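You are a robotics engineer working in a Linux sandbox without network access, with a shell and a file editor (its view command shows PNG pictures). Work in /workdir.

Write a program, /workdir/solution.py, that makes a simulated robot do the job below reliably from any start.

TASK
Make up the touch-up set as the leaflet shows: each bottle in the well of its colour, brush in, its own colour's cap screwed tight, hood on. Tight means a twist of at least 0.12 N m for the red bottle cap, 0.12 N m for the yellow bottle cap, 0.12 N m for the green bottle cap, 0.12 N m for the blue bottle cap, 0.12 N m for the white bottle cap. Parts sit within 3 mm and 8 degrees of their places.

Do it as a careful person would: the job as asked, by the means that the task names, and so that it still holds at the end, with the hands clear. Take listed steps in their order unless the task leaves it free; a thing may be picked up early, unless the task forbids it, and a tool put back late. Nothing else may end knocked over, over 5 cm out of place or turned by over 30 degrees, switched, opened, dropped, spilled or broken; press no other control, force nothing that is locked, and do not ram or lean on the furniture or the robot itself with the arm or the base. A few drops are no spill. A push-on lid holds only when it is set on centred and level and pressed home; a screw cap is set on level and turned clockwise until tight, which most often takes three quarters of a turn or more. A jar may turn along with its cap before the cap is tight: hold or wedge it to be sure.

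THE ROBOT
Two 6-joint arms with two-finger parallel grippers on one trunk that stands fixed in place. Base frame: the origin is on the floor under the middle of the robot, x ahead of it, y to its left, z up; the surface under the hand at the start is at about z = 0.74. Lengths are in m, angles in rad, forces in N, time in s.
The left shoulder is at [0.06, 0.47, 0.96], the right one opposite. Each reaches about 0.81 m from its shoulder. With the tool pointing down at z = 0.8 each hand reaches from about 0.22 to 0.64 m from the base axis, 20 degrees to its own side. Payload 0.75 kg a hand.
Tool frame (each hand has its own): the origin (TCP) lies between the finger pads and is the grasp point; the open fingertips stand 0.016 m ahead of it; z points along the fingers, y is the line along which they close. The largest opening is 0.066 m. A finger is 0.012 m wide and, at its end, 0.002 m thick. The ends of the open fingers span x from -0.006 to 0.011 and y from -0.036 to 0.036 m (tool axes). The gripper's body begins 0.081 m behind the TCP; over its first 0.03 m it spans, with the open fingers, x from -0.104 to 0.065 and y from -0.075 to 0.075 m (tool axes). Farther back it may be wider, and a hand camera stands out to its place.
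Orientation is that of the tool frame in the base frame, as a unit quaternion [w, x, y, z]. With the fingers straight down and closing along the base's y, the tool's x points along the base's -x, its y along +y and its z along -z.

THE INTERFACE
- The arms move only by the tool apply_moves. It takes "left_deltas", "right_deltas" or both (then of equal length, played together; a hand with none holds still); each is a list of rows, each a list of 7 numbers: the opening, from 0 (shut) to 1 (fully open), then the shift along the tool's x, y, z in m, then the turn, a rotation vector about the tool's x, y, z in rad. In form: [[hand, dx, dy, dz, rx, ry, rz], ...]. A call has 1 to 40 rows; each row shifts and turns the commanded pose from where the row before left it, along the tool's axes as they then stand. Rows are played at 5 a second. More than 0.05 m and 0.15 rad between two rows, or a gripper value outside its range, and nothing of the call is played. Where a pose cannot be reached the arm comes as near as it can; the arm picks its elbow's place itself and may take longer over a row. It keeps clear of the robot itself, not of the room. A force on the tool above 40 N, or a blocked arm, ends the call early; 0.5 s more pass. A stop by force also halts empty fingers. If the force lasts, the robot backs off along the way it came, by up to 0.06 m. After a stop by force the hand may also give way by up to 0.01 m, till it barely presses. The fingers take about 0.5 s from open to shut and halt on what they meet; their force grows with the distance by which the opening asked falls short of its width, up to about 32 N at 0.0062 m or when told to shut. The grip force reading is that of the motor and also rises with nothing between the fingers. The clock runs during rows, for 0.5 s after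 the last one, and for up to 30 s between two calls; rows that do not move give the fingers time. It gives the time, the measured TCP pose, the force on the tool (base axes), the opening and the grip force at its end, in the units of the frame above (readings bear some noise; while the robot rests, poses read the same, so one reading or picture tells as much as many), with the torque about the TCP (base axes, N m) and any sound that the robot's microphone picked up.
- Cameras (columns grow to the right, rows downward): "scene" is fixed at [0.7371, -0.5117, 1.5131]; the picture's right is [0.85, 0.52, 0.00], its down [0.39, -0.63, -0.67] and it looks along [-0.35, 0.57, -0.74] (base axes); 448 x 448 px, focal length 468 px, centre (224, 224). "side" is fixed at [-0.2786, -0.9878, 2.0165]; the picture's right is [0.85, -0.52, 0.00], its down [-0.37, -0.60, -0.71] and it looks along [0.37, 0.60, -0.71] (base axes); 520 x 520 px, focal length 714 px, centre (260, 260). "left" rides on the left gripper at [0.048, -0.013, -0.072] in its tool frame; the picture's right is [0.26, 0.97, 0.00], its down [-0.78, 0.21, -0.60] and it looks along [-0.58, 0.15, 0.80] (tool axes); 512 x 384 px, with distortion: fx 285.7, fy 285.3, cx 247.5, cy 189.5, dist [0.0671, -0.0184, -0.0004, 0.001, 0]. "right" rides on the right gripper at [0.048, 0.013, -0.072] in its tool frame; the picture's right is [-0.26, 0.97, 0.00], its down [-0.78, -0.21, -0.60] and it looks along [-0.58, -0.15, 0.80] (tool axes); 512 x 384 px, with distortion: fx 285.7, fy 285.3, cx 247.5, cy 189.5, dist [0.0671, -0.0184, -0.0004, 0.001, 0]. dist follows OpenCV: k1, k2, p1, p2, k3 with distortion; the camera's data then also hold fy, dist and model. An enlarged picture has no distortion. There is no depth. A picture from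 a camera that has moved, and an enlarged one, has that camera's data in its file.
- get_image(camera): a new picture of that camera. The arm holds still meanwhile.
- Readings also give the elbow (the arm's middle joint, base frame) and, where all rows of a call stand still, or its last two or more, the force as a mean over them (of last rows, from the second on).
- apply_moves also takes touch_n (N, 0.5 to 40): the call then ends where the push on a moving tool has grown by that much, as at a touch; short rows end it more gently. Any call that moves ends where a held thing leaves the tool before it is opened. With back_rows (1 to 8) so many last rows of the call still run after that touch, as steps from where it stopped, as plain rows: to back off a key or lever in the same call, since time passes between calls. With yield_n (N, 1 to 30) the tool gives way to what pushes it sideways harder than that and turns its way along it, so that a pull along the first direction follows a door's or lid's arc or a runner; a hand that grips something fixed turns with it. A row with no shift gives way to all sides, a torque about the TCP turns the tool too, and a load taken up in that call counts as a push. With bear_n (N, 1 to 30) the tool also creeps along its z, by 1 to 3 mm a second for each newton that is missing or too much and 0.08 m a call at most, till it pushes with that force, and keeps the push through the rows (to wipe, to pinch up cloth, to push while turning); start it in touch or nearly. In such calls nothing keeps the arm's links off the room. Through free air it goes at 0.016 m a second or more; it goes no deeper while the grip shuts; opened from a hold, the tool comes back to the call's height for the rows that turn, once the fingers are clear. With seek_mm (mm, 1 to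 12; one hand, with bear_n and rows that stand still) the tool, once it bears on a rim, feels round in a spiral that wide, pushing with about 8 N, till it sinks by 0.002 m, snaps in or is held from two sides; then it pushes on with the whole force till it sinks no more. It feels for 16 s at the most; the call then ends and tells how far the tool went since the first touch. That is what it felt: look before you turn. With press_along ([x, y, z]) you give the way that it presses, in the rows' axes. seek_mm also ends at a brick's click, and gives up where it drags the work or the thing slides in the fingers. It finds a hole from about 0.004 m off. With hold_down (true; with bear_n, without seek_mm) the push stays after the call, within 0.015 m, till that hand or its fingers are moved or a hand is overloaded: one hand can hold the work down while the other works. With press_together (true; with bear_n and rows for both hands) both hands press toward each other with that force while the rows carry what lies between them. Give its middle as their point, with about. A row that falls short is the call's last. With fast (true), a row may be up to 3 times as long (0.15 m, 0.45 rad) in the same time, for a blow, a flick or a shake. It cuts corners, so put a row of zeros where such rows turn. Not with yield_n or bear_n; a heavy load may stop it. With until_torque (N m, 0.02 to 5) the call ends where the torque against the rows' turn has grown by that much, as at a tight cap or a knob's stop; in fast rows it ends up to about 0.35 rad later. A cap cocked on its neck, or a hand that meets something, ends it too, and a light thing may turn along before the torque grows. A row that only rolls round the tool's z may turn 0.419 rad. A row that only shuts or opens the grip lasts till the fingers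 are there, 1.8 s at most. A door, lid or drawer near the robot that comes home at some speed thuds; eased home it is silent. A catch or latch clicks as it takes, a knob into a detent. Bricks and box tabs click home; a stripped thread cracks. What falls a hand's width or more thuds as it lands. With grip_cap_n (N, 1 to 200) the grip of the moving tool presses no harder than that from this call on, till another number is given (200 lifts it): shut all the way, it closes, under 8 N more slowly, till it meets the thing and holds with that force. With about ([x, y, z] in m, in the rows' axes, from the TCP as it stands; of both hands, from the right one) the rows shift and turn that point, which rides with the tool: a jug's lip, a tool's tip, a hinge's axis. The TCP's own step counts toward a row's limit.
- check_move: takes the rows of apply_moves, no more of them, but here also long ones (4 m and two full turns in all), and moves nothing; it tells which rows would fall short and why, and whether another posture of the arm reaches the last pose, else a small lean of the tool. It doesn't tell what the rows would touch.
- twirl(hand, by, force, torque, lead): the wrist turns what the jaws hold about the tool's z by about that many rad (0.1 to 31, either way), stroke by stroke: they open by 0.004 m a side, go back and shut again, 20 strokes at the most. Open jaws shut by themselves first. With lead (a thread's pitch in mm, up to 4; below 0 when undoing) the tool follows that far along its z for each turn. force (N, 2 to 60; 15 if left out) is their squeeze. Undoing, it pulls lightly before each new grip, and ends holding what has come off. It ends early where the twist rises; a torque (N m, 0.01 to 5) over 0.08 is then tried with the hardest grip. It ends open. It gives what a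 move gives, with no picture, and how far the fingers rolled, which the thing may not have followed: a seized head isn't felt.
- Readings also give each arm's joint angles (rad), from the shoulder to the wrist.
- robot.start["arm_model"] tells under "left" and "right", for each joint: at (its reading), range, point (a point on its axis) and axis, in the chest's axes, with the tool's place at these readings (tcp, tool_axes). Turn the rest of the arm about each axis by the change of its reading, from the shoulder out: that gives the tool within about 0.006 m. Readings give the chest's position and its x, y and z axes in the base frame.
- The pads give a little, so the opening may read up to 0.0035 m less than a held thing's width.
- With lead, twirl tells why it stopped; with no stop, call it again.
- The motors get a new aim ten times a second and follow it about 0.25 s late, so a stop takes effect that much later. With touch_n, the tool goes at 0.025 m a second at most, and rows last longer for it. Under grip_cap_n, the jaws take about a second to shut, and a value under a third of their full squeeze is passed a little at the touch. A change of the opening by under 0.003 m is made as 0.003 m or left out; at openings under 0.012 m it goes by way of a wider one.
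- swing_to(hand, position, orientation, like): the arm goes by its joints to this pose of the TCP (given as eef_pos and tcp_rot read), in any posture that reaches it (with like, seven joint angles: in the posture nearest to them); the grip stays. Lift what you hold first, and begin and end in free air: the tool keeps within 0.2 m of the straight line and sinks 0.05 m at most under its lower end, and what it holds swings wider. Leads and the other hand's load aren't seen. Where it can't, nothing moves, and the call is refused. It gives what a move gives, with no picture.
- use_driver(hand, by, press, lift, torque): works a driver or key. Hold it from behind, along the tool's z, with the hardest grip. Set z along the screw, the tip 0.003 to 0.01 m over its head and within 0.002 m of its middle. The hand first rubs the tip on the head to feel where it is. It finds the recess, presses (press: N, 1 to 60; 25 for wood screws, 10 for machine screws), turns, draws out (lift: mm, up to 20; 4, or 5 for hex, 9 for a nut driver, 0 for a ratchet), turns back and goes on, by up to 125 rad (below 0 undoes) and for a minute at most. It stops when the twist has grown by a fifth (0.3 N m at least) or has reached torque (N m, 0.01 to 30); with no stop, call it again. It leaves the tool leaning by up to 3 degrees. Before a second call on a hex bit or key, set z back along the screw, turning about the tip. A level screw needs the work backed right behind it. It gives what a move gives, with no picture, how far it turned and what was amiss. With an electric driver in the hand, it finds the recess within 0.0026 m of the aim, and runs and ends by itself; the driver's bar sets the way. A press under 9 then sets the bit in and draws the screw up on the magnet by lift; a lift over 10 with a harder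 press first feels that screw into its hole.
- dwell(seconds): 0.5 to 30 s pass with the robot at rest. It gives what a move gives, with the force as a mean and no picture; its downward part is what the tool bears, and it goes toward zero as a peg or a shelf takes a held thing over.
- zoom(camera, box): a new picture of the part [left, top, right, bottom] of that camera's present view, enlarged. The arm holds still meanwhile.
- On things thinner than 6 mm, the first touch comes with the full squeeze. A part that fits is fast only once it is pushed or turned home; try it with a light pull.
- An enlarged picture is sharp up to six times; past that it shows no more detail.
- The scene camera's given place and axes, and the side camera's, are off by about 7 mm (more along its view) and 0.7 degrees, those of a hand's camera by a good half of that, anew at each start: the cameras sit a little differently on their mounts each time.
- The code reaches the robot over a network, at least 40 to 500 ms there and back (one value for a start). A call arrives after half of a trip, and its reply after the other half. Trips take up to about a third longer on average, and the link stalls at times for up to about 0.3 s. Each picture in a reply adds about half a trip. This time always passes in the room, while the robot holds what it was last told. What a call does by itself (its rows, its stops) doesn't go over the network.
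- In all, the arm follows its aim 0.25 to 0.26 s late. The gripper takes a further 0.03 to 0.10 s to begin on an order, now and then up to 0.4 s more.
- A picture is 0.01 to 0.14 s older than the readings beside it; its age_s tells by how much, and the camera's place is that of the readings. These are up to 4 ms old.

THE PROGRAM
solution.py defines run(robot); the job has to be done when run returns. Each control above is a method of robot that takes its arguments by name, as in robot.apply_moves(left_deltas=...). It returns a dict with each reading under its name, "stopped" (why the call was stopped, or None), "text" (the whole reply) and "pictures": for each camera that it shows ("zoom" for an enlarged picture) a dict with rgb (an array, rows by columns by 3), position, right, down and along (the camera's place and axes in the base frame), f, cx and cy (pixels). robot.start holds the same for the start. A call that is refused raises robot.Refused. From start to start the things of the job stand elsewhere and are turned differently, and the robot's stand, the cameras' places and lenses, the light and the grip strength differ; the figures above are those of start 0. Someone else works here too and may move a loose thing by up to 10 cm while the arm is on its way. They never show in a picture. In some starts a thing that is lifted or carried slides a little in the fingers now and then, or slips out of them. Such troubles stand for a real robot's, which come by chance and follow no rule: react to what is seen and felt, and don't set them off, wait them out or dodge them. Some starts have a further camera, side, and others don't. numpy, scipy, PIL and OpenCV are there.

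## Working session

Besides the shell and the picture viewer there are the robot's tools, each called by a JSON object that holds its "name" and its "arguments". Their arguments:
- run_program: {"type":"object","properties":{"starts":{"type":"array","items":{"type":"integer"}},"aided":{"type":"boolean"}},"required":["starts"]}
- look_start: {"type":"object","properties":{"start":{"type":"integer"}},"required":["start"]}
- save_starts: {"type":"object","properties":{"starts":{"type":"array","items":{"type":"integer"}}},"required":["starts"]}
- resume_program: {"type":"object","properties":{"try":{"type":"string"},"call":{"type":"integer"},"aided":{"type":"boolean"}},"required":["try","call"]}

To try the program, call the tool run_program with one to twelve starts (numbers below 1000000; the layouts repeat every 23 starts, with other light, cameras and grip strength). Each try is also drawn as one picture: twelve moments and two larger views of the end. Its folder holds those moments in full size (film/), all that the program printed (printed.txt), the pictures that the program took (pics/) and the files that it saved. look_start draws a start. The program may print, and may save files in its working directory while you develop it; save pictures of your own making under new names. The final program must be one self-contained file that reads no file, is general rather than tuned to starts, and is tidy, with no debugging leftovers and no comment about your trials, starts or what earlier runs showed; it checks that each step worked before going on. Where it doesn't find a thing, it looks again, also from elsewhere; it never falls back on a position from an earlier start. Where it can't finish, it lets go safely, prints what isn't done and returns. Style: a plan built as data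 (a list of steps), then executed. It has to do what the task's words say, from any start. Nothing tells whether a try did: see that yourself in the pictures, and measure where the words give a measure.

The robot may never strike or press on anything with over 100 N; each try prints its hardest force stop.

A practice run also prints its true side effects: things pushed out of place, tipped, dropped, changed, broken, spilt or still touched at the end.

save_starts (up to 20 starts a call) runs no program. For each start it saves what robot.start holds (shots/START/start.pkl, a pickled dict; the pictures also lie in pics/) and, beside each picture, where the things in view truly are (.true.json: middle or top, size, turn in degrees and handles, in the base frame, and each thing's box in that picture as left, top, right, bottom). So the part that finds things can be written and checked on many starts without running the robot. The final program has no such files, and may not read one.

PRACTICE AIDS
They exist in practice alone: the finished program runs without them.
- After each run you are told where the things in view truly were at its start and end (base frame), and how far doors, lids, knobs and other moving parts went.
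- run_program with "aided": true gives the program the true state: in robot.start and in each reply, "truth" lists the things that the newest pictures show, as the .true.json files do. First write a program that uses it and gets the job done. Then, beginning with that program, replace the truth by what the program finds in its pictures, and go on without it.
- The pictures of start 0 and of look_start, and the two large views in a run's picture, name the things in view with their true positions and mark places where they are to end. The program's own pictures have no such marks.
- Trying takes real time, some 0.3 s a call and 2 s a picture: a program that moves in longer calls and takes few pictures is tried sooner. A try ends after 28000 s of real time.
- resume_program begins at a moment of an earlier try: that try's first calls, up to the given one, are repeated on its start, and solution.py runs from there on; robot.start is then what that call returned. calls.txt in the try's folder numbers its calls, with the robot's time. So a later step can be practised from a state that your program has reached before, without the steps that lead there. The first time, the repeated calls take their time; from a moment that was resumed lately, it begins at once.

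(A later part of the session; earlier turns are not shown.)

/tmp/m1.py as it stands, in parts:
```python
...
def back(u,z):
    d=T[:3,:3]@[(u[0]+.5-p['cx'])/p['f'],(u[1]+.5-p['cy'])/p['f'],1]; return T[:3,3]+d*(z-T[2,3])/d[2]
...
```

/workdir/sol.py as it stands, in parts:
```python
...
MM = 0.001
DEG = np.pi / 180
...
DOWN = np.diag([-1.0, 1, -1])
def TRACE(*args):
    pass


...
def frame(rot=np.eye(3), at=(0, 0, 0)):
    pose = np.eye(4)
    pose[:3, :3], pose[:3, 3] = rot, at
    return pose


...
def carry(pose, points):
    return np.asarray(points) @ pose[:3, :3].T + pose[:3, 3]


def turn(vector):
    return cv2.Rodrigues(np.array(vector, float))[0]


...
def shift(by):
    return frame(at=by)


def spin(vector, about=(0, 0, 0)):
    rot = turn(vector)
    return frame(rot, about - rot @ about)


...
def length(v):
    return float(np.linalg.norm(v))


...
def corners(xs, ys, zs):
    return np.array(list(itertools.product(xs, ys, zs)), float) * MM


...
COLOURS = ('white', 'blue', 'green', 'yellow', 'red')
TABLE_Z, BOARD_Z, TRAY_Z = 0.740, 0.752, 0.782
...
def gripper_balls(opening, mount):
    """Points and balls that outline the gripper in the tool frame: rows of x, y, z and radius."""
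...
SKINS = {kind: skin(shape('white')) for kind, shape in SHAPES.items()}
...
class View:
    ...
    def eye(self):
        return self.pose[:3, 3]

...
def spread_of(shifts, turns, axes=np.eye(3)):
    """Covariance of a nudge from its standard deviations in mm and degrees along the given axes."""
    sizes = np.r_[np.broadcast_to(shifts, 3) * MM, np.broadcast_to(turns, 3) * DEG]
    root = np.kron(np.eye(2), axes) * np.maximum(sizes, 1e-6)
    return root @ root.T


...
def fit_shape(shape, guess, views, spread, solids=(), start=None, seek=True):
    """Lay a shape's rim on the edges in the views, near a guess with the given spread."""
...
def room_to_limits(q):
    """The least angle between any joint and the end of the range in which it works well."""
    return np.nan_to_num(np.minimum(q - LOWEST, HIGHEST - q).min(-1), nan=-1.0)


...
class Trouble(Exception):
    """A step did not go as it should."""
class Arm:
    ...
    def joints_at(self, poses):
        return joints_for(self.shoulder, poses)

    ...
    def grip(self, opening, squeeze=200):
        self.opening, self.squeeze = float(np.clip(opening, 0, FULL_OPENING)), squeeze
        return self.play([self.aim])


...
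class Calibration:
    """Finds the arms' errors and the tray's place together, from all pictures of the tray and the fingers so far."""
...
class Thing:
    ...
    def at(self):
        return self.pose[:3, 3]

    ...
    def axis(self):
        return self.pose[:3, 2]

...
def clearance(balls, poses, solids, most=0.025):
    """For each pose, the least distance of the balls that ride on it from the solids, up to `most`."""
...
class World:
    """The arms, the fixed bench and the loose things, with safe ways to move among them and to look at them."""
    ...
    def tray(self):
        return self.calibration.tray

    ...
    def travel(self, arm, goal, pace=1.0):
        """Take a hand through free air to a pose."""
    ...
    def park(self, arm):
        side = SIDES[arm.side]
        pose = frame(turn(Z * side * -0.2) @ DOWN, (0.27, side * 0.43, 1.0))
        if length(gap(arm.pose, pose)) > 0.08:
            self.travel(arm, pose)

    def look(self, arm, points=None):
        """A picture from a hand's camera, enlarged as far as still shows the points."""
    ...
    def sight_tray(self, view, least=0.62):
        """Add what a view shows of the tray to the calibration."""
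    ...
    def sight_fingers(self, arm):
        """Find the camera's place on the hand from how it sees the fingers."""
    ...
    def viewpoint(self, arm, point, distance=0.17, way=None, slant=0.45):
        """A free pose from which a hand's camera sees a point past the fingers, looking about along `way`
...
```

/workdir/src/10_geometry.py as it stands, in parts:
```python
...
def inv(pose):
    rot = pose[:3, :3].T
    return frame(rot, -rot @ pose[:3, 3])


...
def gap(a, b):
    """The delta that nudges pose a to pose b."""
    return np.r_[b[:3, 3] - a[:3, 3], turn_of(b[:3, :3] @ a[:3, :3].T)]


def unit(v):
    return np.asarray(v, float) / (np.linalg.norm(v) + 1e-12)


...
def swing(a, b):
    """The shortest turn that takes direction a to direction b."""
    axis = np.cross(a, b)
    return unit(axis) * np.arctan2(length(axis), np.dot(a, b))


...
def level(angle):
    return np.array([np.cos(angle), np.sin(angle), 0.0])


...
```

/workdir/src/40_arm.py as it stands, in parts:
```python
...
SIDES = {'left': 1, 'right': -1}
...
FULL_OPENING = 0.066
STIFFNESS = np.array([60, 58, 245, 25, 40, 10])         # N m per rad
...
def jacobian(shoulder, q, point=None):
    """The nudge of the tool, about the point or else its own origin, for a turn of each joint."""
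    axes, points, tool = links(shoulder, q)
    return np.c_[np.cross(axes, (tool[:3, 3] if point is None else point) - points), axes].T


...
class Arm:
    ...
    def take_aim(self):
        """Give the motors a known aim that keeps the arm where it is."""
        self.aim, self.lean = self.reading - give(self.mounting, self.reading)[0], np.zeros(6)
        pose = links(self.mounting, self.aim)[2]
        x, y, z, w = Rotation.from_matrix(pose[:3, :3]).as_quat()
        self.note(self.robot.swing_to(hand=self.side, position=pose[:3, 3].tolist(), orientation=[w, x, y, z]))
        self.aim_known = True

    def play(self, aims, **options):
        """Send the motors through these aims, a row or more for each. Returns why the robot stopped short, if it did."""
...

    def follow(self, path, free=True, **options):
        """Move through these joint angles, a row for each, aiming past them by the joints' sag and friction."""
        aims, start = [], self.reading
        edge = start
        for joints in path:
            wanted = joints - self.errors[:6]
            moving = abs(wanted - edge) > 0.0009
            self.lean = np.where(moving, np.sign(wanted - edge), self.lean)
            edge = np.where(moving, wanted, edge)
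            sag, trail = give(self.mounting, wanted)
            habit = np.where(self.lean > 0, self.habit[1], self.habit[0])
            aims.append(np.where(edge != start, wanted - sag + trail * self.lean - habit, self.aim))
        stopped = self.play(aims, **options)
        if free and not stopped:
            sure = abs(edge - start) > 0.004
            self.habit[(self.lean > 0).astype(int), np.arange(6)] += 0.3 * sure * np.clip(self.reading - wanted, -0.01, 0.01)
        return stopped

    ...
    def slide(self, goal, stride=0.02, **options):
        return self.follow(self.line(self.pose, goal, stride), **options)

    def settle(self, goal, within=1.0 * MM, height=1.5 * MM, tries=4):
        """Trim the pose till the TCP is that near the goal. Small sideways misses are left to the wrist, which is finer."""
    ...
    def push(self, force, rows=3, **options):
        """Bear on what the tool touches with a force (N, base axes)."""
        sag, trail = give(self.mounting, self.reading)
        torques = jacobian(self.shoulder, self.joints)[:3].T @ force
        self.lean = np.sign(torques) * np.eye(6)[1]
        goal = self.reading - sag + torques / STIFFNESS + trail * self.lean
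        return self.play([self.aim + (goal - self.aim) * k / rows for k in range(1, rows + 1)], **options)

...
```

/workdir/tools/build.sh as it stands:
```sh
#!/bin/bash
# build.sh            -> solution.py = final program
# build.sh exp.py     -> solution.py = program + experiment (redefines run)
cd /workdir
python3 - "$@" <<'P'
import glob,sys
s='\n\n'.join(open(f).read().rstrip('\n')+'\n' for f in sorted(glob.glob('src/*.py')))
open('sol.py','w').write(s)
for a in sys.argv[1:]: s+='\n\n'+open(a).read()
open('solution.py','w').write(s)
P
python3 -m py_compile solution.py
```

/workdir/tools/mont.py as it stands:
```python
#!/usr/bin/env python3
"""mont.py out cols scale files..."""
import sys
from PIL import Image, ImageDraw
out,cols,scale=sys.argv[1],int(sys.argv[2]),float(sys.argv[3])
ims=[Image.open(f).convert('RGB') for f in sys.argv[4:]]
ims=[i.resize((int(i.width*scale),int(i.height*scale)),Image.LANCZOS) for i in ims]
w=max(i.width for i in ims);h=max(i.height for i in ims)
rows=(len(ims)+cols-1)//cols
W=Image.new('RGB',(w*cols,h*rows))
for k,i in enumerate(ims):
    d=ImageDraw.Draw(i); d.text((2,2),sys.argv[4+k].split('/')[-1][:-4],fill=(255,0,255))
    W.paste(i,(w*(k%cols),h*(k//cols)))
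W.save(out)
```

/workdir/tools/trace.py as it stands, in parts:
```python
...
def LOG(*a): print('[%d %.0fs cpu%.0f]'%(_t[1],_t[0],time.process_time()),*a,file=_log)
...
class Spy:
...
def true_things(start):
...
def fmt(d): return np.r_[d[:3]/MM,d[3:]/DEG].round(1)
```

```bash
cd /workdir; cat > src/70_plan.py <<'E'
# ---------------------------------------------------------------- choosing grips and relays

# Where each kind is gripped on its axis, how far the fingertips reach past that, and its widths across y and x (mm).
GRIPS = {'bottle': (9, 6, (30, 30)), 'cap': (4, 5, (26,)), 'brush': (21, 4, (16,)), 'hood': (41, 5, (50, 14))}
REST_HEIGHTS = {'bottle': (28.5, 15), 'cap': (13.5, 13), 'brush': (None, 8), 'hood': (49.5, None)}     # standing, lying
SPARE = 6 * MM                  # room beside each open finger
BACK_OFF = shift(-0.045 * Z)
YAWS = np.array([spin(Z * k * 15 * DEG) for k in range(24)])


def grip_of(kind, yaw, pitch):
    """A tool pose in a thing's frame."""
    height, depth, _ = GRIPS[kind]
    return frame(turn(Z * yaw) @ turn(Y * pitch) @ DOWN, Z * height * MM) @ shift(np.array([-3, 0, depth - 16]) * MM)


def grips_of(kind):
    """All tool poses in which a thing can be gripped, and its width in each."""
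    widths = GRIPS[kind][2]
    pairs = list(itertools.product(range(4 if len(widths) > 1 else 1), np.arange(-24, 24) * 7.5 * DEG))
    return (np.array([grip_of(kind, face * np.pi / 2, pitch) for face, pitch in pairs]),
            np.array([widths[face % 2] * MM for face, _ in pairs]))


def likenesses(kind, pose):
    """The poses that can't be told from this one; of a lying round thing, those with a level y."""
    if kind == 'bottle':
        return pose[None]
    if kind != 'hood':
        if abs(pose[2, 2]) > 0.95:
            return pose @ YAWS
        pose = pose @ spin(Z * np.arctan2(pose[2, 1], pose[2, 0]))
    return pose @ YAWS[::12]


def posture_cost(arm, tools):
    """How awkward the arm is in each of these tool poses."""
    joints = arm.joints_at(tools)
    room = room_to_limits(joints)
    cost = 5 * (1 + tools[..., 2, 2]) + 15 * np.maximum(0.2 - room, 0) + 0.15 * abs(np.nan_to_num(joints[..., 5]))
    return np.where(room > 0.02, cost, np.inf)


def crowding_cost(arm, tools, opening, solids):
    """How near the gripper comes to the solids in each of these tool poses."""
    balls = gripper_balls(opening, arm.mount)
    tips = balls[:, 2] > 0.008
    near, far = clearance(balls[tips], tools, solids, 0.008), clearance(balls[~tips], tools, solids, 0.012)
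    return np.where((near > -0.001) & (far > 0.002), 3 * (1 - near / 0.008) ** 2 + 12 * (1 - far / 0.012) ** 2, np.inf)


def free_spots(world, thing):
    """Places on the board with room round them, spread over it."""
    grid = carry(world.tray, corners(np.arange(-172, 100, 15), np.arange(-330, 331, 15), (45,)))
    solids = world.solids(thing)
    column = np.array([(0, 0, z, 0) for z in (-0.015, 0.01)])
    low = [solid for solid in solids if carry(solid[1], solid[0].points)[:, 2].max() > BOARD_Z + 0.004]
    column[:, 2] = (-0.07, -0.045)
    room = clearance(column, [shift(point) for point in grid], low, 0.06)
    spots = []
    for k in np.argsort(0.03 * grid[:, 0] + 0.01 * abs(grid[:, 1]) - room):
        if room[k] > 0.032 and all(length(grid[k] - spot) > 0.055 for spot in spots):
            spots.append(grid[k])
    return np.array(spots) * (1, 1, 0) + BOARD_Z * Z


def relay_places(world, thing):
    """Ways to leave a thing on the board for a new grip, each with its likenesses."""
    standing, lying = REST_HEIGHTS[thing.kind]
    stances = [shift(Z * standing * MM)] if standing else []
    if lying and (not standing or thing.axis[2] < 0.7):
        flat = frame(turn(Y * np.pi / 2), np.array([-GRIPS[thing.kind][0], 0, lying]) * MM)
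        stances += list(flat @ YAWS[::6]) if thing.kind == 'bottle' else [flat]
    kinds = []
    for stance in stances:
        alike = len(likenesses(thing.kind, stance))
        kinds += [likenesses(thing.kind, yaw @ stance) for yaw in (YAWS[:1] if alike == 24 else YAWS[::2])]
    return [shift(spot) @ poses for spot in free_spots(world, thing) for poses in kinds]


@dataclass
class Leg:
    """One carry of a thing in one grip."""
    arm: Arm
    grip: np.ndarray
    width: float
    start: np.ndarray
    end: np.ndarray
    last: bool


def plan_leg(world, thing, goal):
    """The first leg of the easiest way to get a thing to its goal, if need be by way of relays on the board."""
    places = [likenesses(thing.kind, thing.pose), likenesses(thing.kind, goal)] + relay_places(world, thing)
    poses, place = np.concatenate(places), np.repeat(np.arange(len(places)), [len(p) for p in places])
    firsts = np.searchsorted(place, np.arange(len(places)))
    grips, widths = grips_of(thing.kind)
    arms, solids = list(world.arms.values()), world.solids(thing)
    upward = poses[:, 2, :3]
    rows, columns = np.nonzero((abs(upward @ grips[:, :3, 1].T) < 0.25) & (upward @ grips[:, :3, 2].T < -0.48))
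    cost = np.full((len(poses), 2, len(grips)), np.inf, np.float32)
    for a, arm in enumerate(arms):
        cost[rows, a, columns] = posture_cost(arm, poses[rows] @ grips[columns])
    load = np.c_[SKINS[thing.kind], np.zeros(len(SKINS[thing.kind]))]
    checked = set()

    def check(p, a):
        checked.add((p, a))
        rows, columns = np.nonzero(np.isfinite(cost[:, a]) & (place == p)[:, None])
        tools = poses[rows] @ grips[columns]
        extra = np.where(np.isfinite(posture_cost(arms[a], tools @ BACK_OFF) + posture_cost(arms[a], shift(0.04 * Z) @ tools)), 0, np.inf)
        for width in np.unique(widths[columns]):
            same = widths[columns] == width
            extra[same] += np.maximum(crowding_cost(arms[a], tools[same], width + 2 * SPARE, solids),
                                      crowding_cost(arms[a], shift(0.02 * Z) @ tools[same], width, solids))
        if p > 1:
            room = clearance(load, [shift(z * Z) @ poses[rows[0]] for z in (0.015, 0.03, 0.045)], solids, 0.015).min()
            extra += 600 * (0.015 - room) if room > 0.006 else np.inf
        cost[rows, a, columns] += extra

    check(0, 0), check(0, 1), check(1, 0), check(1, 1)
    while True:
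        left = np.where(np.arange(len(places)) == 1, 0, np.inf)
        for _ in range(4):
            onward = cost + np.where(place == 0, np.inf, left[place])[:, None, None].astype(np.float32)
            total = cost + onward.min(0) + 10
            left = np.minimum(left, np.minimum.reduceat(total.min((1, 2)), firsts))
        if not np.isfinite(left[0]):
            raise Trouble(f'no grip gets the {thing.name} to its place')
        legs, p = [], 0
        while p != 1:
            k, a, g = np.unravel_index(total[place == p].argmin(), total[place == p].shape)
            legs.append((a, g, firsts[p] + k, onward[:, a, g].argmin()))
            p = place[legs[-1][3]]
        new = {(place[k], a) for a, _, *ends in legs for k in ends} - checked
        if not new:
            a, g, start, end = legs[0]
            TRACE('plan', None, (), f'{thing.name} {left[0]:.1f} ' + ' | '.join(f'{arms[a].side} face{g // 48} pitch{(g % 48 - 24) * 7.5} to {poses[e][:3, 3].round(3)}' for a, g, s, e in legs) + f' checks {len(checked)}')
            return Leg(arms[a], grips[g], widths[g], poses[start], poses[end], len(legs) == 1)
        for p, a in new:
            check(p, a)
E
cat > tools/offline.py <<'E'
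# offline world from saved shots (truth), for planner checks
import pickle,json,glob,sys,time,os
sys.path.insert(0,'/workdir')
import sol; from sol import *
np.set_printoptions(precision=3,suppress=True,linewidth=200)
OFF={}
def tpose(t): return frame(Rotation.from_euler('ZX',[t['yaw'],t['tilt']],degrees=True).as_matrix(),t['centre'])
def truth(n):
    out=[]
    for s in (n%23,n%23+23):
      for f in sorted(glob.glob(f'/workdir/shots/{s}/pics/*.true.json')):
        d=json.load(open(f)); L=d if isinstance(d,list) else [v for v in d.values() if isinstance(v,list)][0]
        for t in L:
            n_=t['name']; kind='bottle' if 'touch-up bottle' in n_ else 'cap' if 'bottle cap' in n_ else 'brush' if 'brush insert' in n_ else 'hood' if 'hood' in n_ else None
            if kind is None: continue
            P=tpose(t)
            if kind=='hood': P=P@spin(Z*np.pi/2)
            col=n_.split()[0] if kind in('bottle','cap') else 'white'
            if not any(o.kind==kind and (length(o.at-P[:3,3])<.012 or kind!='brush' and o.colour==col) for o in out): out.append(Thing(kind,col,P))
    return out
class Fake:
    def __init__(s,n): s.start=pickle.load(open(f'/workdir/shots/{n}/start.pkl','rb'))
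def tray_of(n):
    h=[t for t in truth(n) if t.kind=='hood'][0]
    if n%23==15: return shift((.485,.03,TRAY_Z))
    return shift((.485+.05*round((h.at[0]-.57)/.05),.03+.05*round((h.at[1]-.03)/.05),TRAY_Z))
def world(n):
    w=World(Fake(n)); w.things=truth(n); w.calibration.tray=tray_of(n); return w
E
cat > /tmp/p1.py <<'E'
import sys; sys.path.insert(0,'/workdir/tools')
from offline import *
sol.TRACE=lambda tag,v,i,t: print('   ',t)
for n in map(int,sys.argv[1:]):
    w=world(n); print('layout',n,w.tray[:3,3],len(w.things))
    for kind,z in (('bottle',8.5),('brush',22),('cap',38)):
        for k in (2,1,3,0,4):
            c=COLOURS[k]; goal=w.tray@frame(turn(-Z*np.pi/2),np.array([0,(k-2)*50,z])*MM)
            t=[t for t in w.things if t.kind==kind and t.home is None and (kind=='brush' or t.colour==c)]
            if not t: print('missing',kind,c); continue
            t=t[0]; t0=time.time()
            try: leg=plan_leg(w,t,goal)
            except Trouble as e: print('   !!',e,t.at)
            print('      %.1fs'%(time.time()-t0),end='')
            t.pose=goal; t.home=c
E
tools/build.sh; python3 /tmp/p1.py 18 6
```

```text
layout 18 [0.485 0.03  0.782] 16
    green bottle 14.2 left face1 pitch-15.0 to [0.485 0.03  0.79 ] checks 4
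      0.1s    blue bottle 18.0 left face3 pitch30.0 to [ 0.485 -0.02   0.79 ] checks 4
      0.1s    yellow bottle 10.5 left face2 pitch7.5 to [0.485 0.08  0.79 ] checks 4
      0.1s    white bottle 20.5 left face3 pitch0.0 to [0.313 0.    0.78 ] | right face0 pitch7.5 to [ 0.485 -0.07   0.79 ] checks 6
      0.1s    red bottle 10.5 left face0 pitch0.0 to [0.485 0.13  0.79 ] checks 4
      0.1s    brush 17.2 left face0 pitch-60.0 to [0.485 0.03  0.804] checks 4
      0.1s    brush 28.8 left face0 pitch-90.0 to [0.355 0.28  0.76 ] | left face0 pitch-60.0 to [ 0.485 -0.02   0.804] checks 204
      1.6s    brush 18.6 right face0 pitch60.0 to [0.485 0.08  0.804] checks 4
      0.1s    brush 30.5 left face0 pitch-97.5 to [0.323 0.138 0.76 ] | right face0 pitch60.0 to [ 0.485 -0.07   0.804] checks 209
      1.7s    brush 28.8 right face0 pitch-90.0 to [ 0.323 -0.138  0.76 ] | left face0 pitch60.0 to [0.485 0.13  0.804] checks 140
      1.2s    green cap 11.7 right face0 pitch-22.5 to [0.485 0.03  0.82 ] checks 4
      0.1s    blue cap 10.4 right face0 pitch-15.0 to [ 0.485 -0.02   0.82 ] checks 4
      0.1s    yellow cap 13.9 right face0 pitch-37.5 to [0.485 0.08  0.82 ] checks 4
      0.1s    white cap 10.1 right face0 pitch-7.5 to [ 0.485 -0.07   0.82 ] checks 4
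      0.1s    red cap 16.4 left face0 pitch-30.0 to [0.485 0.13  0.82 ] checks 4
      0.1slayout 6 [0.585 0.03  0.782] 16
    green bottle 25.9 left face0 pitch-15.0 to [0.473 0.225 0.78 ] | left face3 pitch45.0 to [0.585 0.03  0.79 ] checks 5
      0.1s    blue bottle 35.6 left face0 pitch0.0 to [0.413 0.12  0.78 ] | right face1 pitch-52.5 to [ 0.585 -0.02   0.79 ] checks 8
      0.1s    yellow bottle 27.8 left face2 pitch-30.0 to [0.413 0.21  0.78 ] | left face2 pitch37.5 to [0.585 0.08  0.79 ] checks 5
      0.1s    white bottle 27.0 left face1 pitch-22.5 to [ 0.413 -0.03   0.78 ] | right face2 pitch-45.0 to [ 0.585 -0.07   0.79 ] checks 8
      0.1s    red bottle 12.9 left face2 pitch22.5 to [0.585 0.13  0.79 ] checks 4
      0.1s    brush 25.9 right face0 pitch60.0 to [0.585 0.03  0.804] checks 4
      0.1s    brush 42.8 left face0 pitch-135.0 to [ 0.413 -0.009  0.76 ] | right face0 pitch60.0 to [ 0.585 -0.02   0.804] checks 97
      0.8s   !! no grip gets the brush to its place [0.5   0.153 0.76 ]
      0.1s    brush 33.3 right face0 pitch105.0 to [ 0.551 -0.28   0.76 ] | right face0 pitch60.0 to [ 0.585 -0.07   0.804] checks 68
      0.6s    brush 30.0 right face0 pitch-82.5 to [ 0.431 -0.04   0.76 ] | left face0 pitch60.0 to [0.585 0.13  0.804] checks 12
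      0.1s    green cap 17.3 right face0 pitch-45.0 to [0.585 0.03  0.82 ] checks 4
      0.1s    blue cap 13.1 right face0 pitch-37.5 to [ 0.585 -0.02   0.82 ] checks 4
      0.1s    yellow cap 13.8 left face0 pitch-37.5 to [0.585 0.08  0.82 ] checks 4
      0.1s    white cap 11.6 right face0 pitch-30.0 to [ 0.585 -0.07   0.82 ] checks 4
      0.1s    red cap 20.9 right face0 pitch-15.0 to [0.413 0.    0.766] | left face0 pitch-15.0 to [0.585 0.13  0.82 ] checks 6
      0.1s
```

```bash
cd /workdir; python3 - <<'E'
import re
s=open('src/40_arm.py').read()
s=s.replace('''    def follow(self, path, free=True, **options):
        """Move through these joint angles, a row for each, aiming past them by the joints' sag and friction."""
        aims, start = [], self.reading
''','''    def follow(self, path, force=None, **options):
        """Move through these joint angles, a row for each, aiming past them by the joints' sag and friction.
        With a force (N, base axes), the tool also bears that hard on what it meets."""
        aims, start = [], self.reading
''')
s=s.replace('''            aims.append(np.where(edge != start, wanted - sag + trail * self.lean - habit, self.aim))
        stopped = self.play(aims, **options)
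        if free and not stopped:
''','''            aim = wanted - sag + trail * self.lean - habit
            if force is None:
                aims.append(np.where(edge != start, aim, self.aim))
            else:
                aims.append(aim + jacobian(self.shoulder, joints)[:3].T @ force / STIFFNESS)
        stopped = self.play(aims, **options)
        if force is None and not stopped:
''')
open('src/40_arm.py','w').write(s)
E
cat > src/80_hands.py <<'E'
# ---------------------------------------------------------------- picking up and putting down

def raised(pose, by):
    return shift(Z * by) @ pose


def use(world, arm):
    """Give this arm the table."""
    for other in world.arms.values():
        if other is not arm:
            world.park(other)


def locate(world, thing, views, reach=6):
    """Fit a thing that rests on the bench to the views, near where it was last seen. Returns whether it is there."""
    spread = spread_of((reach, reach, 1), (0.7, 0.7, reach * 1.5))
    fit = fit_shape(thing.shape, thing.pose, views, spread, world.solids(thing))
    TRACE('locate', views[-1], [(thing.shape, fit.pose)], f'{thing.name} {fit.support:.2f} {fit.count} {(gap(thing.pose, fit.pose) / (MM, MM, MM, DEG, DEG, DEG)).round(1)}')
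    good = fit.support > 0.55 and fit.count > 20
    if good:
        thing.pose = fit.pose
    return good


def sight_load(world, arm):
    """See how the held thing sits in the fingers."""
    thing = arm.held
    view = world.look(arm, carry(arm.pose @ thing.in_hand, SKINS[thing.kind] * 1.3))
    guess = view.tool @ thing.in_hand
    about = carry(guess, Z * GRIPS[thing.kind][0] * MM) - guess[:3, 3]
    lever = np.eye(6)
    lever[:3, 3:] = np.cross(about, np.eye(3)).T
    spread = lever @ spread_of((2, 0.4, 2), (1, 5, 1), view.tool[:3, :3]) @ lever.T
    fit = fit_shape(thing.shape, guess, [view], spread)
    TRACE('load', view, [(thing.shape, fit.pose)], f'{thing.name} {fit.support:.2f} {fit.count} {(gap(thing.in_hand, inv(view.tool) @ fit.pose) / (MM, MM, MM, DEG, DEG, DEG)).round(1)}')
    if fit.support > 0.5 and fit.count > 15:
        thing.in_hand = inv(view.tool) @ fit.pose


def take(world, arm, thing, width):
    """Shut the fingers on a thing."""
    arm.grip(0)
    TRACE('take', None, (), f'{thing.name} width {arm.width / MM:.1f} of {width / MM:.1f}')
    if not width - 5 * MM < arm.width < width + 3 * MM:
        arm.grip(width + 2 * SPARE)
        arm.slide(arm.pose @ BACK_OFF)
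        raise Trouble(f'missed the {thing.name}')
    in_hand = inv(arm.pose) @ thing.pose
    middle = carry(in_hand, Z * GRIPS[thing.kind][0] * MM)
    across = in_hand[:3, np.argmax(abs(in_hand[1, :3]))] if len(GRIPS[thing.kind][2]) > 1 else unit(Y - in_hand[:3, 2] * in_hand[1, 2])
    squared = spin(swing(across * np.sign(across[1]), Y), middle)
    arm.held, thing.in_hand = thing, shift(-middle[1] * Y) @ squared @ in_hand


def pick(world, thing, leg):
    arm = leg.arm
    use(world, arm)
    thing.pose = leg.start
    arm.opening = min(leg.width + 2 * SPARE + 4 * MM, FULL_OPENING)
    world.travel(arm, thing.pose @ leg.grip @ BACK_OFF)
    if not locate(world, thing, [world.look(arm, carry(thing.pose, SKINS[thing.kind] * 1.6))]):
        raise Trouble(f'the {thing.name} is not where it was')
    arm.opening = leg.width + 2 * SPARE
    goal = thing.pose @ leg.grip
    arm.slide(goal @ shift(-0.018 * Z))
    arm.slide(goal, 0.01)
    arm.settle(goal, 1.5 * MM, 2 * MM, 2)
    TRACE('at grip', None, (), (gap(arm.pose, goal) / (MM, MM, MM, DEG, DEG, DEG)).round(1))
    take(world, arm, thing, leg.width)
    arm.slide(raised(arm.pose, 0.04))


def release(world, arm):
    """Open the fingers and draw them back."""
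    thing = arm.held
    thing.pose = arm.pose @ thing.in_hand
    arm.held = thing.in_hand = None
    arm.grip(arm.width + 2 * SPARE)
    arm.slide(arm.pose @ BACK_OFF)


def put_down(world, arm, pose):
    thing = arm.held
    world.travel(arm, raised(pose, 0.03) @ inv(thing.in_hand))
    sight_load(world, arm)
    goal = pose @ inv(thing.in_hand)
    arm.slide(raised(goal, 0.006))
    arm.slide(goal, 0.006, force=-1.0 * Z)
    TRACE('down', None, (), (gap(arm.pose, goal) / (MM, MM, MM, DEG, DEG, DEG)).round(1))
    release(world, arm)
    thing.pose = pose


def fetch(world, thing, goal):
    """Take a thing up in a grip that suits its goal. Returns the arm and the pose in which it is to arrive."""
    for _ in range(5):
        leg = plan_leg(world, thing, goal)
        pick(world, thing, leg)
        if leg.last:
            return leg.arm, leg.end
        put_down(world, leg.arm, leg.end)
    raise Trouble(f'found no grip for the {thing.name}')
E
cat >> tools/trace.py <<'E'
def setup(robot,views=4):
    robot=Spy(robot); w=World(robot); w.things=true_things(robot.start)
    hood=[t for t in w.things if t.kind=='hood'][0]
    true_tray=shift((.485+.05*round((hood.at[0]-.57)/.05),.03+.05*round((hood.at[1]-.03)/.05),TRAY_Z))
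    w.calibration=Calibration(w.arms.values(),true_tray); w.true_tray=true_tray
    for arm in w.arms.values():
        arm.take_aim(); w.park(arm); w.sight_fingers(arm)
    for arm in w.arms.values():
        s=SIDES[arm.side]
        for y,dist,az,sl in ((.07,.24,-40,.5),(.06,.17,0,.5),(.08,.17,-85,.5),(.1,.17,-50,.15),(.03,.17,-45,.8))[:views]:
            P=carry(w.tray,(0,y*s,0)); pose,c=w.viewpoint(arm,P,dist,level(az*s*DEG),sl)
            if pose is None: continue
            w.travel(arm,pose); w.sight_tray(w.look(arm))
        w.park(arm)
    for t in w.things: t.pose=w.tray@inv(true_tray)@t.pose
    LOG('tray',fmt(gap(true_tray,w.tray)))
    return w
def told(w,thing):
    ts=[t for t in _truth.get('last',()) if thing.kind in t['name'] and ('cap' in t['name'])==(thing.kind=='cap')]
    if not ts: return None
    t=min(ts,key=lambda t:length(np.array(t['centre'])-thing.at)); return (t['name'],((np.array(t['centre'])-w.true_tray[:3,3])/MM).round(1),t['yaw'],t['tilt'])
def well(w,colour,z,yaw=-np.pi/2): return w.tray@frame(turn(Z*yaw),np.array([0,(COLOURS.index(colour)-2)*50,z])*MM)
def find(w,kind,colour=None): return [t for t in w.things if t.kind==kind and t.home is None and (colour is None or t.colour==colour)][0]
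E
cat > /tmp/e2.py <<'E'
def run(robot):
    w=setup(robot)
    for c in ('green','blue','yellow','white','red'):
        t=find(w,'bottle',c)
        try:
            arm,end=fetch(w,t,well(w,c,8.5))
            w.travel(arm,raised(end,.045)@inv(t.in_hand)); sight_load(w,arm); w.sight_tray(w.look(arm))
            end=well(w,c,8.5); G=lambda h: raised(end,h*MM)@inv(t.in_hand); miss=lambda h: fmt(gap(raised(end,h*MM),arm.pose@t.in_hand))
            for k in range(4):
                arm.slide(G(25),.01); LOG('above',miss(25))
                arm.settle(G(25),.6*MM,2*MM,3); LOG('settled',miss(25))
                arm.slide(G(12),.005); LOG('entered?',miss(12),arm.reply[arm.side+'_contact_force'])
                arm.slide(G(8),.005,force=-2*Z); LOG('pushed',miss(8),arm.reply[arm.side+'_contact_force'])
                if (arm.pose@t.in_hand)[2,3]<end[2,3]+.015: break
                w.look(arm)
            arm.slide(G(0),.005,force=-2*Z); LOG('bottom',miss(0),arm.reply[arm.side+'_contact_force'])
            arm.push(-5*Z); LOG('push',miss(0),arm.reply[arm.side+'_contact_force'])
            arm.push(0*Z); LOG('relax',miss(0),arm.reply[arm.side+'_contact_force'])
            release(w,arm); t.home=c
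            locate(w,t,[w.look(arm)],3); LOG('seen',fmt(gap(end,t.pose)),told(w,t))
        except Trouble as e: LOG('TROUBLE',e)
    for arm in w.arms.values(): w.park(arm)
E
tools/build.sh tools/trace.py /tmp/e2.py
```

```text
(no output)
```

{"name": "run_program", "arguments": {"starts": [18,3], "aided": true}}

```text
start 18: the program ran to its end; ended at 233 s after 160 calls; force stops 0; side effects: none; picture: runs/013_start18/film.png
truly, at the start (base frame, m): red touch-up bottle middle [0.355, 0.191, 0.78], turned -169.0 degrees; brush insert middle [0.369, 0.261, 0.76], turned -35.0 degrees; yellow touch-up bottle middle [0.307, 0.26, 0.78], turned 165.0 degrees; brush insert middle [0.304, 0.095, 0.76], turned 57.0 degrees; green touch-up bottle middle [0.347, 0.001, 0.78], turned 99.0 degrees; brush insert middle [0.502, -0.177, 0.76], turned -109.0 degrees; blue touch-up bottle middle [0.527, 0.371, 0.78], turned 172.0 degrees; brush insert middle [0.579, 0.218, 0.76], turned 99.0 degrees; white touch-up bottle middle [0.512, 0.299, 0.78], turned 70.0 degrees; brush insert middle [0.56, -0.217, 0.76], turned -131.0 degrees; clear hood middle [0.57, 0.03, 0.801], turned -90.0 degrees; red bottle cap middle [0.378, -0.137, 0.765], turned -7.0 degrees; yellow bottle cap middle [0.421, -0.254, 0.765], turned -90.0 degrees; green bottle cap middle [0.409, -0.325, 0.765], turned 75.0 degrees; blue bottle cap middle [0.555, -0.311, 0.765], turned 114.0 degrees; white bottle cap middle [0.469, -0.32, 0.765], turned -178.0 degrees
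truly, at the end (base frame, m): red touch-up bottle middle [0.485, 0.13, 0.792], turned -90.0 degrees; brush insert middle [0.363, 0.256, 0.76], turned -35.0 degrees; yellow touch-up bottle middle [0.485, 0.08, 0.792], turned -90.0 degrees; brush insert middle [0.311, 0.093, 0.76], turned 57.0 degrees; green touch-up bottle middle [0.485, 0.031, 0.792], turned -90.0 degrees; brush insert middle [0.496, -0.172, 0.76], turned -109.0 degrees; blue touch-up bottle middle [0.485, -0.019, 0.792], turned -90.0 degrees; brush insert middle [0.579, 0.216, 0.758], turned 100.0 degrees; white touch-up bottle middle [0.484, -0.069, 0.792], turned -90.0 degrees; brush insert middle [0.553, -0.214, 0.76], turned -131.0 degrees; clear hood middle [0.57, 0.03, 0.801], turned -90.0 degrees; red bottle cap middle [0.378, -0.137, 0.765], turned -7.0 degrees; yellow bottle cap middle [0.421, -0.254, 0.765], turned -90.0 degrees; green bottle cap middle [0.409, -0.325, 0.765], turned 75.0 degrees; blue bottle cap middle [0.555, -0.311, 0.765], turned 114.0 degrees; white bottle cap middle [0.469, -0.32, 0.765], turned -178.0 degrees

start 3: the program ran to its end; ended at 195 s after 143 calls; force stops 0; side effects: none; picture: runs/013_start3/film.png
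truly, at the start (base frame, m): red touch-up bottle middle [0.336, 0.391, 0.78], turned 9.0 degrees; brush insert middle [0.58, 0.388, 0.76], turned 38.0 degrees; yellow touch-up bottle middle [0.511, 0.391, 0.78], turned -14.0 degrees; brush insert middle [0.324, 0.047, 0.76], turned 86.0 degrees; green touch-up bottle middle [0.417, 0.455, 0.78], turned 168.0 degrees; brush insert middle [0.523, -0.157, 0.76], turned 40.0 degrees; blue touch-up bottle middle [0.33, 0.319, 0.78], turned 131.0 degrees; brush insert middle [0.33, -0.197, 0.76], turned -155.0 degrees; white touch-up bottle middle [0.494, 0.477, 0.78], turned -16.0 degrees; brush insert middle [0.53, 0.34, 0.76], turned -100.0 degrees; clear hood middle [0.57, 0.13, 0.801], turned -90.0 degrees; red bottle cap middle [0.418, -0.011, 0.765], turned 168.0 degrees; yellow bottle cap middle [0.554, -0.213, 0.765], turned 101.0 degrees; green bottle cap middle [0.287, -0.055, 0.765], turned 37.0 degrees; blue bottle cap middle [0.389, -0.218, 0.765], turned 110.0 degrees; white bottle cap middle [0.32, -0.145, 0.765], turned 152.0 degrees
truly, at the end (base frame, m): red touch-up bottle middle [0.485, 0.23, 0.792], turned -90.0 degrees; brush insert middle [0.586, 0.384, 0.76], turned 38.0 degrees; yellow touch-up bottle middle [0.485, 0.18, 0.792], turned -91.0 degrees; brush insert middle [0.331, 0.049, 0.76], turned 86.0 degrees; green touch-up bottle middle [0.484, 0.13, 0.792], turned -91.0 degrees; brush insert middle [0.529, -0.16, 0.76], turned 40.0 degrees; blue touch-up bottle middle [0.485, 0.079, 0.792], turned -91.0 degrees; brush insert middle [0.325, -0.192, 0.76], turned -155.0 degrees; white touch-up bottle middle [0.485, 0.029, 0.792], turned -90.0 degrees; brush insert middle [0.524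, 0.344, 0.76], turned -100.0 degrees; clear hood middle [0.57, 0.13, 0.801], turned -90.0 degrees; red bottle cap middle [0.418, -0.011, 0.765], turned 168.0 degrees; yellow bottle cap middle [0.554, -0.213, 0.765], turned 101.0 degrees; green bottle cap middle [0.287, -0.055, 0.765], turned 37.0 degrees; blue bottle cap middle [0.389, -0.218, 0.765], turned 110.0 degrees; white bottle cap middle [0.32, -0.145, 0.765], turned 152.0 degrees
```

```bash
cd /workdir
cut -c1-170 runs/013_start18/log.txt | tail -n +14; grep -E "entered|TROUBLE|STOP|SOUND" runs/013_start3/log.txt
```

```text
[30 48s cpu3] plan green bottle 13.4 left face1 pitch-15.0 to [0.481 0.032 0.79 ] checks 4
[32 54s cpu3] pic 13 locate green bottle 0.83 113 [ 0.8 -1.5 -0.8 -0.  -0.   0.4]
[35 58s cpu3] at grip [-0.3 -0.7  1.1  0.1 -0.3  0.1]
[36 59s cpu3] take green bottle width 28.9 of 30.0
[39 66s cpu3] pic 14 load green bottle 0.75 140 [-2.5  0.1 -1.3 -0.3 -0.7  0.1]
[40 66s cpu3] pic 15 tray 0.87 136
[41 69s cpu3] above [-3.1  1.  -4.6  0.2  0.1 -0.1]
[44 71s cpu3] settled [-1.7  1.5  0.   0.5  0.7  0.2]
[45 73s cpu3] entered? [-0.2  0.3 -1.6  0.3  0.4 -0.1] [3.1, -2.1, 2.1]
[46 74s cpu3] pushed [-0.   0.5  1.3  0.2  0.2  0. ] [-4.1, 5.2, -1.2]
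[47 75s cpu3] bottom [ 0.3 -0.4  2.2  0.2 -0.2 -0.2] [2.1, -3.9, 17.3]
[48 76s cpu3] push [ 0.2 -0.1  0.8  0.2 -0.2 -0.2] [-8.2, 7.7, 17.5]
[49 78s cpu3] relax [ 0.1 -0.   2.1  0.3 -0.1 -0.1] [-4.3, 4.2, -1.1]
[52 80s cpu3] pic 16 locate green bottle 0.82 119 [-0.5 -0.1 -0.5 -0.1 -0.   0.2]
[52 80s cpu3] seen [-0.4 -0.2  1.7  0.2 -0.1  0.1] ('green touch-up bottle', array([ 0.,  0., 10.]), -90.0, 0)
[52 80s cpu3] plan blue bottle 13.1 left face2 pitch22.5 to [ 0.481 -0.018  0.791] checks 4
[54 84s cpu3] pic 17 locate blue bottle 0.97 160 [-2.5  0.4 -1.1  0.2 -0.1  0.4]
[56 87s cpu3] at grip [-0.3 -0.2 -1.5  0.1  0.3  0.3]
[57 88s cpu3] take blue bottle width 29.6 of 30.0
[60 95s cpu3] pic 18 load blue bottle 0.89 151 [-0.2  0.1  0.2  0.3  0.9  0.1]
[61 95s cpu4] pic 19 tray 0.79 118
[62 97s cpu4] above [ 2.5  0.8  0.3 -0.2 -0.4 -0.2]
[65 100s cpu4] settled [ 1.6  1.2 -1.3  0.1  0.1 -0.1]
[66 101s cpu4] entered? [-2.4  0.2 -3.4  0.1  0.6 -0.1] [0.8, -1.3, 2.1]
[67 102s cpu4] pushed [-2.7  0.2 -7.2  0.4  0.5 -0.2] [-0.5, 0.6, 9.4]
[68 103s cpu4] bottom [-0.3 -0.1  0.6  0.1  0.1 -0.1] [4.7, -4.3, 2.2]
[69 104s cpu4] push [-0.2 -0.8 -0.1  0.   0.2  0. ] [-10.9, 12.5, 20.6]
[70 106s cpu4] relax [ 0.6 -0.8  1.1  0.2  0.2  0.1] [4.3, -3.3, -0.3]
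[73 108s cpu4] pic 20 locate blue bottle 0.84 160 [ 1.3 -0.7  0.1 -0.1  0.  -0.1]
[73 108s cpu4] seen [ 1.9 -1.5  1.2  0.1  0.2  0. ] ('blue touch-up bottle', array([  1., -51.,  10.]), -90.0, 0)
[73 108s cpu4] plan yellow bottle 10.5 left face2 pitch7.5 to [0.481 0.082 0.79 ] checks 4
[75 113s cpu4] pic 21 locate yellow bottle 0.90 160 [-1.1 -1.5 -1.1 -0.  -0.  -0.1]
[77 116s cpu4] at grip [ 0.5 -0.2  1.2 -0.4 -0.3  0.3]
[78 117s cpu4] take yellow bottle width 29.6 of 30.0
[81 122s cpu4] pic 22 load yellow bottle 0.79 152 [-0.5 -0.  -0.3  0.4 -0.  -0.1]
[82 122s cpu4] pic 23 tray 0.83 66
[83 124s cpu4] above [-0.3  0.7  0.7 -0.2 -0.  -0.1]
[86 127s cpu4] settled [ 0.4 -1.2  4.6  0.  -0.2 -0. ]
[87 128s cpu4] entered? [-1.2  1.6 -0.7 -0.1  0.1 -0. ] [-1.5, 0.3, 2.1]
[88 130s cpu4] pushed [-2.2  0.4 -6.8  0.2  0.2  0. ] [0.6, -0.3, 8.8]
[89 131s cpu4] bottom [-1.4  1.2  0.1  0.2  0.2  0.2] [-7.5, 6.5, 12.3]
[90 132s cpu4] push [-1.   0.4  0.4  0.1  0.2  0.1] [-2.5, 2.1, 20.6]
[91 133s cpu4] relax [-0.4 -0.2  3.   0.1  0.2  0.1] [-7.2, 6.3, -2.1]
[94 136s cpu4] pic 24 locate yellow bottle 0.87 140 [ 2.2 -1.5 -0.8 -0.   0.  -0.4]
[94 136s cpu4] seen [ 1.7 -1.7  2.3  0.1  0.3 -0.3] ('yellow touch-up bottle', array([ 2., 49., 10.]), -90.0, 0)
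[94 136s cpu4] plan white bottle 20.6 left face3 pitch0.0 to [0.309 0.003 0.78 ] | right face0 pitch7.5 to [ 0.481 -0.068  0.791] checks 6
[96 141s cpu4] pic 25 locate white bottle 0.79 158 [-0.7 -0.3 -1.1 -0.  -0.4  0.4]
[98 144s cpu4] at grip [ 0.3  0.2  0.2 -0.1 -0.1  0.1]
[99 144s cpu4] take white bottle width 28.9 of 30.0
[102 150s cpu5] pic 26 load white bottle 0.65 125 [-0.1  0.1 -0.3 -0.  -0.2  0.1]
[104 152s cpu5] down [ 1.9  0.2  0.1  0.   0.  -0. ]
[106 156s cpu5] plan white bottle 10.6 right face0 pitch7.5 to [ 0.481 -0.068  0.791] checks 4
[109 164s cpu5] pic 27 locate white bottle 0.75 160 [-1.1  1.4 -0.6 -0.   0.   0.1]
[113 169s cpu5] at grip [-0.5 -0.2 -2.  -0.   0.1 -0. ]
[114 170s cpu5] take white bottle width 29.3 of 30.0
[117 177s cpu5] pic 28 load white bottle 0.68 138 [ 0.9  0.4  1.5 -0.3  0.2  0.1]
[118 177s cpu5] pic 29 tray 0.72 94
[119 179s cpu5] above [-0.6 -1.2 -1.6 -0.2 -0.1  0.1]
[122 181s cpu5] settled [ 1.9  1.1  4.5  0.5 -0.5 -0.2]
[123 183s cpu5] entered? [-0.1 -1.2 -2.7 -0.1 -0.1  0.2] [-1.7, -1.8, 2.4]
[124 184s cpu5] pushed [-0.2 -1.5 -7.3 -0.4  0.3  0.1] [-7.7, -8.5, 5.2]
[125 185s cpu5] bottom [ 0.1 -0.4  0.3 -0.1  0.1  0. ] [9.1, 6.2, 3.1]
[126 186s cpu5] push [ 0.3 -0.8 -0.3 -0.2  0.2 -0.1] [-9.8, -9.2, 20.3]
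[127 188s cpu5] relax [ 0.9 -0.3  0.9 -0.1  0.  -0.2] [-1.3, -2.6, 2.1]
[130 190s cpu5] pic 30 locate white bottle 0.61 122 [-1.6 -0.4 -0.1  0.1 -0.   0.1]
[130 190s cpu5] seen [-0.8 -0.7  0.8 -0.  -0.  -0.1] ('white touch-up bottle', array([   0., -100.,   10.]), -90.0, 0)
[130 190s cpu5] plan red bottle 10.5 left face0 pitch0.0 to [0.482 0.132 0.79 ] checks 4
[133 200s cpu6] pic 31 locate red bottle 0.76 157 [ 0.8 -1.7 -0.7  0.  -0.1 -1. ]
[135 203s cpu6] at grip [ 0.5  0.6  0.5 -0.2  0.1  0.4]
[136 204s cpu6] take red bottle width 29.3 of 30.0
[139 209s cpu6] pic 32 load red bottle 0.74 145 [-3.1  0.  -0.1  0.1 -0.5 -0.3]
[140 209s cpu6] pic 33 tray 0.71 76
[141 211s cpu6] above [ 0.  -1.2 -1.7 -0.1  0.1  0.1]
[144 214s cpu6] settled [ 4.  -0.3  4.4 -0.  -0.2  0.1]
[145 216s cpu6] entered? [ 2.1 -0.7  5.8 -0.4 -0.5  0.1] [0.1, 0.6, 14.5]
[146 217s cpu6] pushed [ 1.6 -1.2  9.4 -0.5 -0.8  0. ] [2.8, -2.5, 24.7]
[148 218s cpu6] above [ 0.  -0.7  1.1 -0.1 -0.  -0.2]
[151 221s cpu6] settled [-0.9  0.4 -2.   0.1  0.1 -0.2]
[152 222s cpu6] entered? [ 0.3 -0.9  5.2 -0.2 -0.2 -0.1] [1.3, -2.3, 16.2]
[153 223s cpu6] pushed [-2.7 -1.1 -6.6  0.1  0.4 -0.2] [-7.1, 3.7, 8.1]
[154 224s cpu6] bottom [-1.6 -1.5  0.3  0.   0.1 -0.2] [-2.1, 0.2, 16.0]
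[155 226s cpu6] push [-1.7 -0.7 -0.5  0.1  0.3  0.1] [-8.5, 7.4, 19.1]
[156 227s cpu6] relax [-1.9 -0.5  0.   0.2  0.4  0.1] [-2.6, 1.7, -0.6]
[159 229s cpu6] pic 34 locate red bottle 0.89 134 [ 1.3  1.3 -0.1 -0.2 -0.  -0.2]
[159 229s cpu6] seen [-0.6  0.8 -0.1  0.1  0.3 -0.1] ('red touch-up bottle', array([  0., 100.,  10.]), -90.0, 0)
[44 65s cpu3] entered? [-1.1  0.9 -1.3  0.1  0.  -0.1] [3.4, -2.0, 2.3]
[67 95s cpu3] entered? [-1.7  1.3 -2.1  0.5  0.5 -0.4] [-2.3, 2.6, 1.0]
[88 122s cpu4] entered? [ 1.9  0.   5.1 -0.2 -0.4 -0.1] [-0.6, 0.8, 11.0]
[95 129s cpu4] entered? [ 0.1 -0.3 -1.1  0.   0.  -0.1] [-3.3, 1.7, 2.4]
[117 159s cpu5] entered? [-1.7  0.5 -2.2  0.2  0.   0.1] [2.8, -3.2, 2.5]
[135 184s cpu5] entered? [-0.7  0.2  0.   0.2  0.2 -0. ] [0.2, -0.3, 2.9]
```

```bash
cd /workdir; python3 tools/mont.py view/a.png 4 0.75 runs/013_start18/tr/00{13,14,15,16,17,18,19,20,25,26,27,28}.jpg
```

```text
(no output)
```

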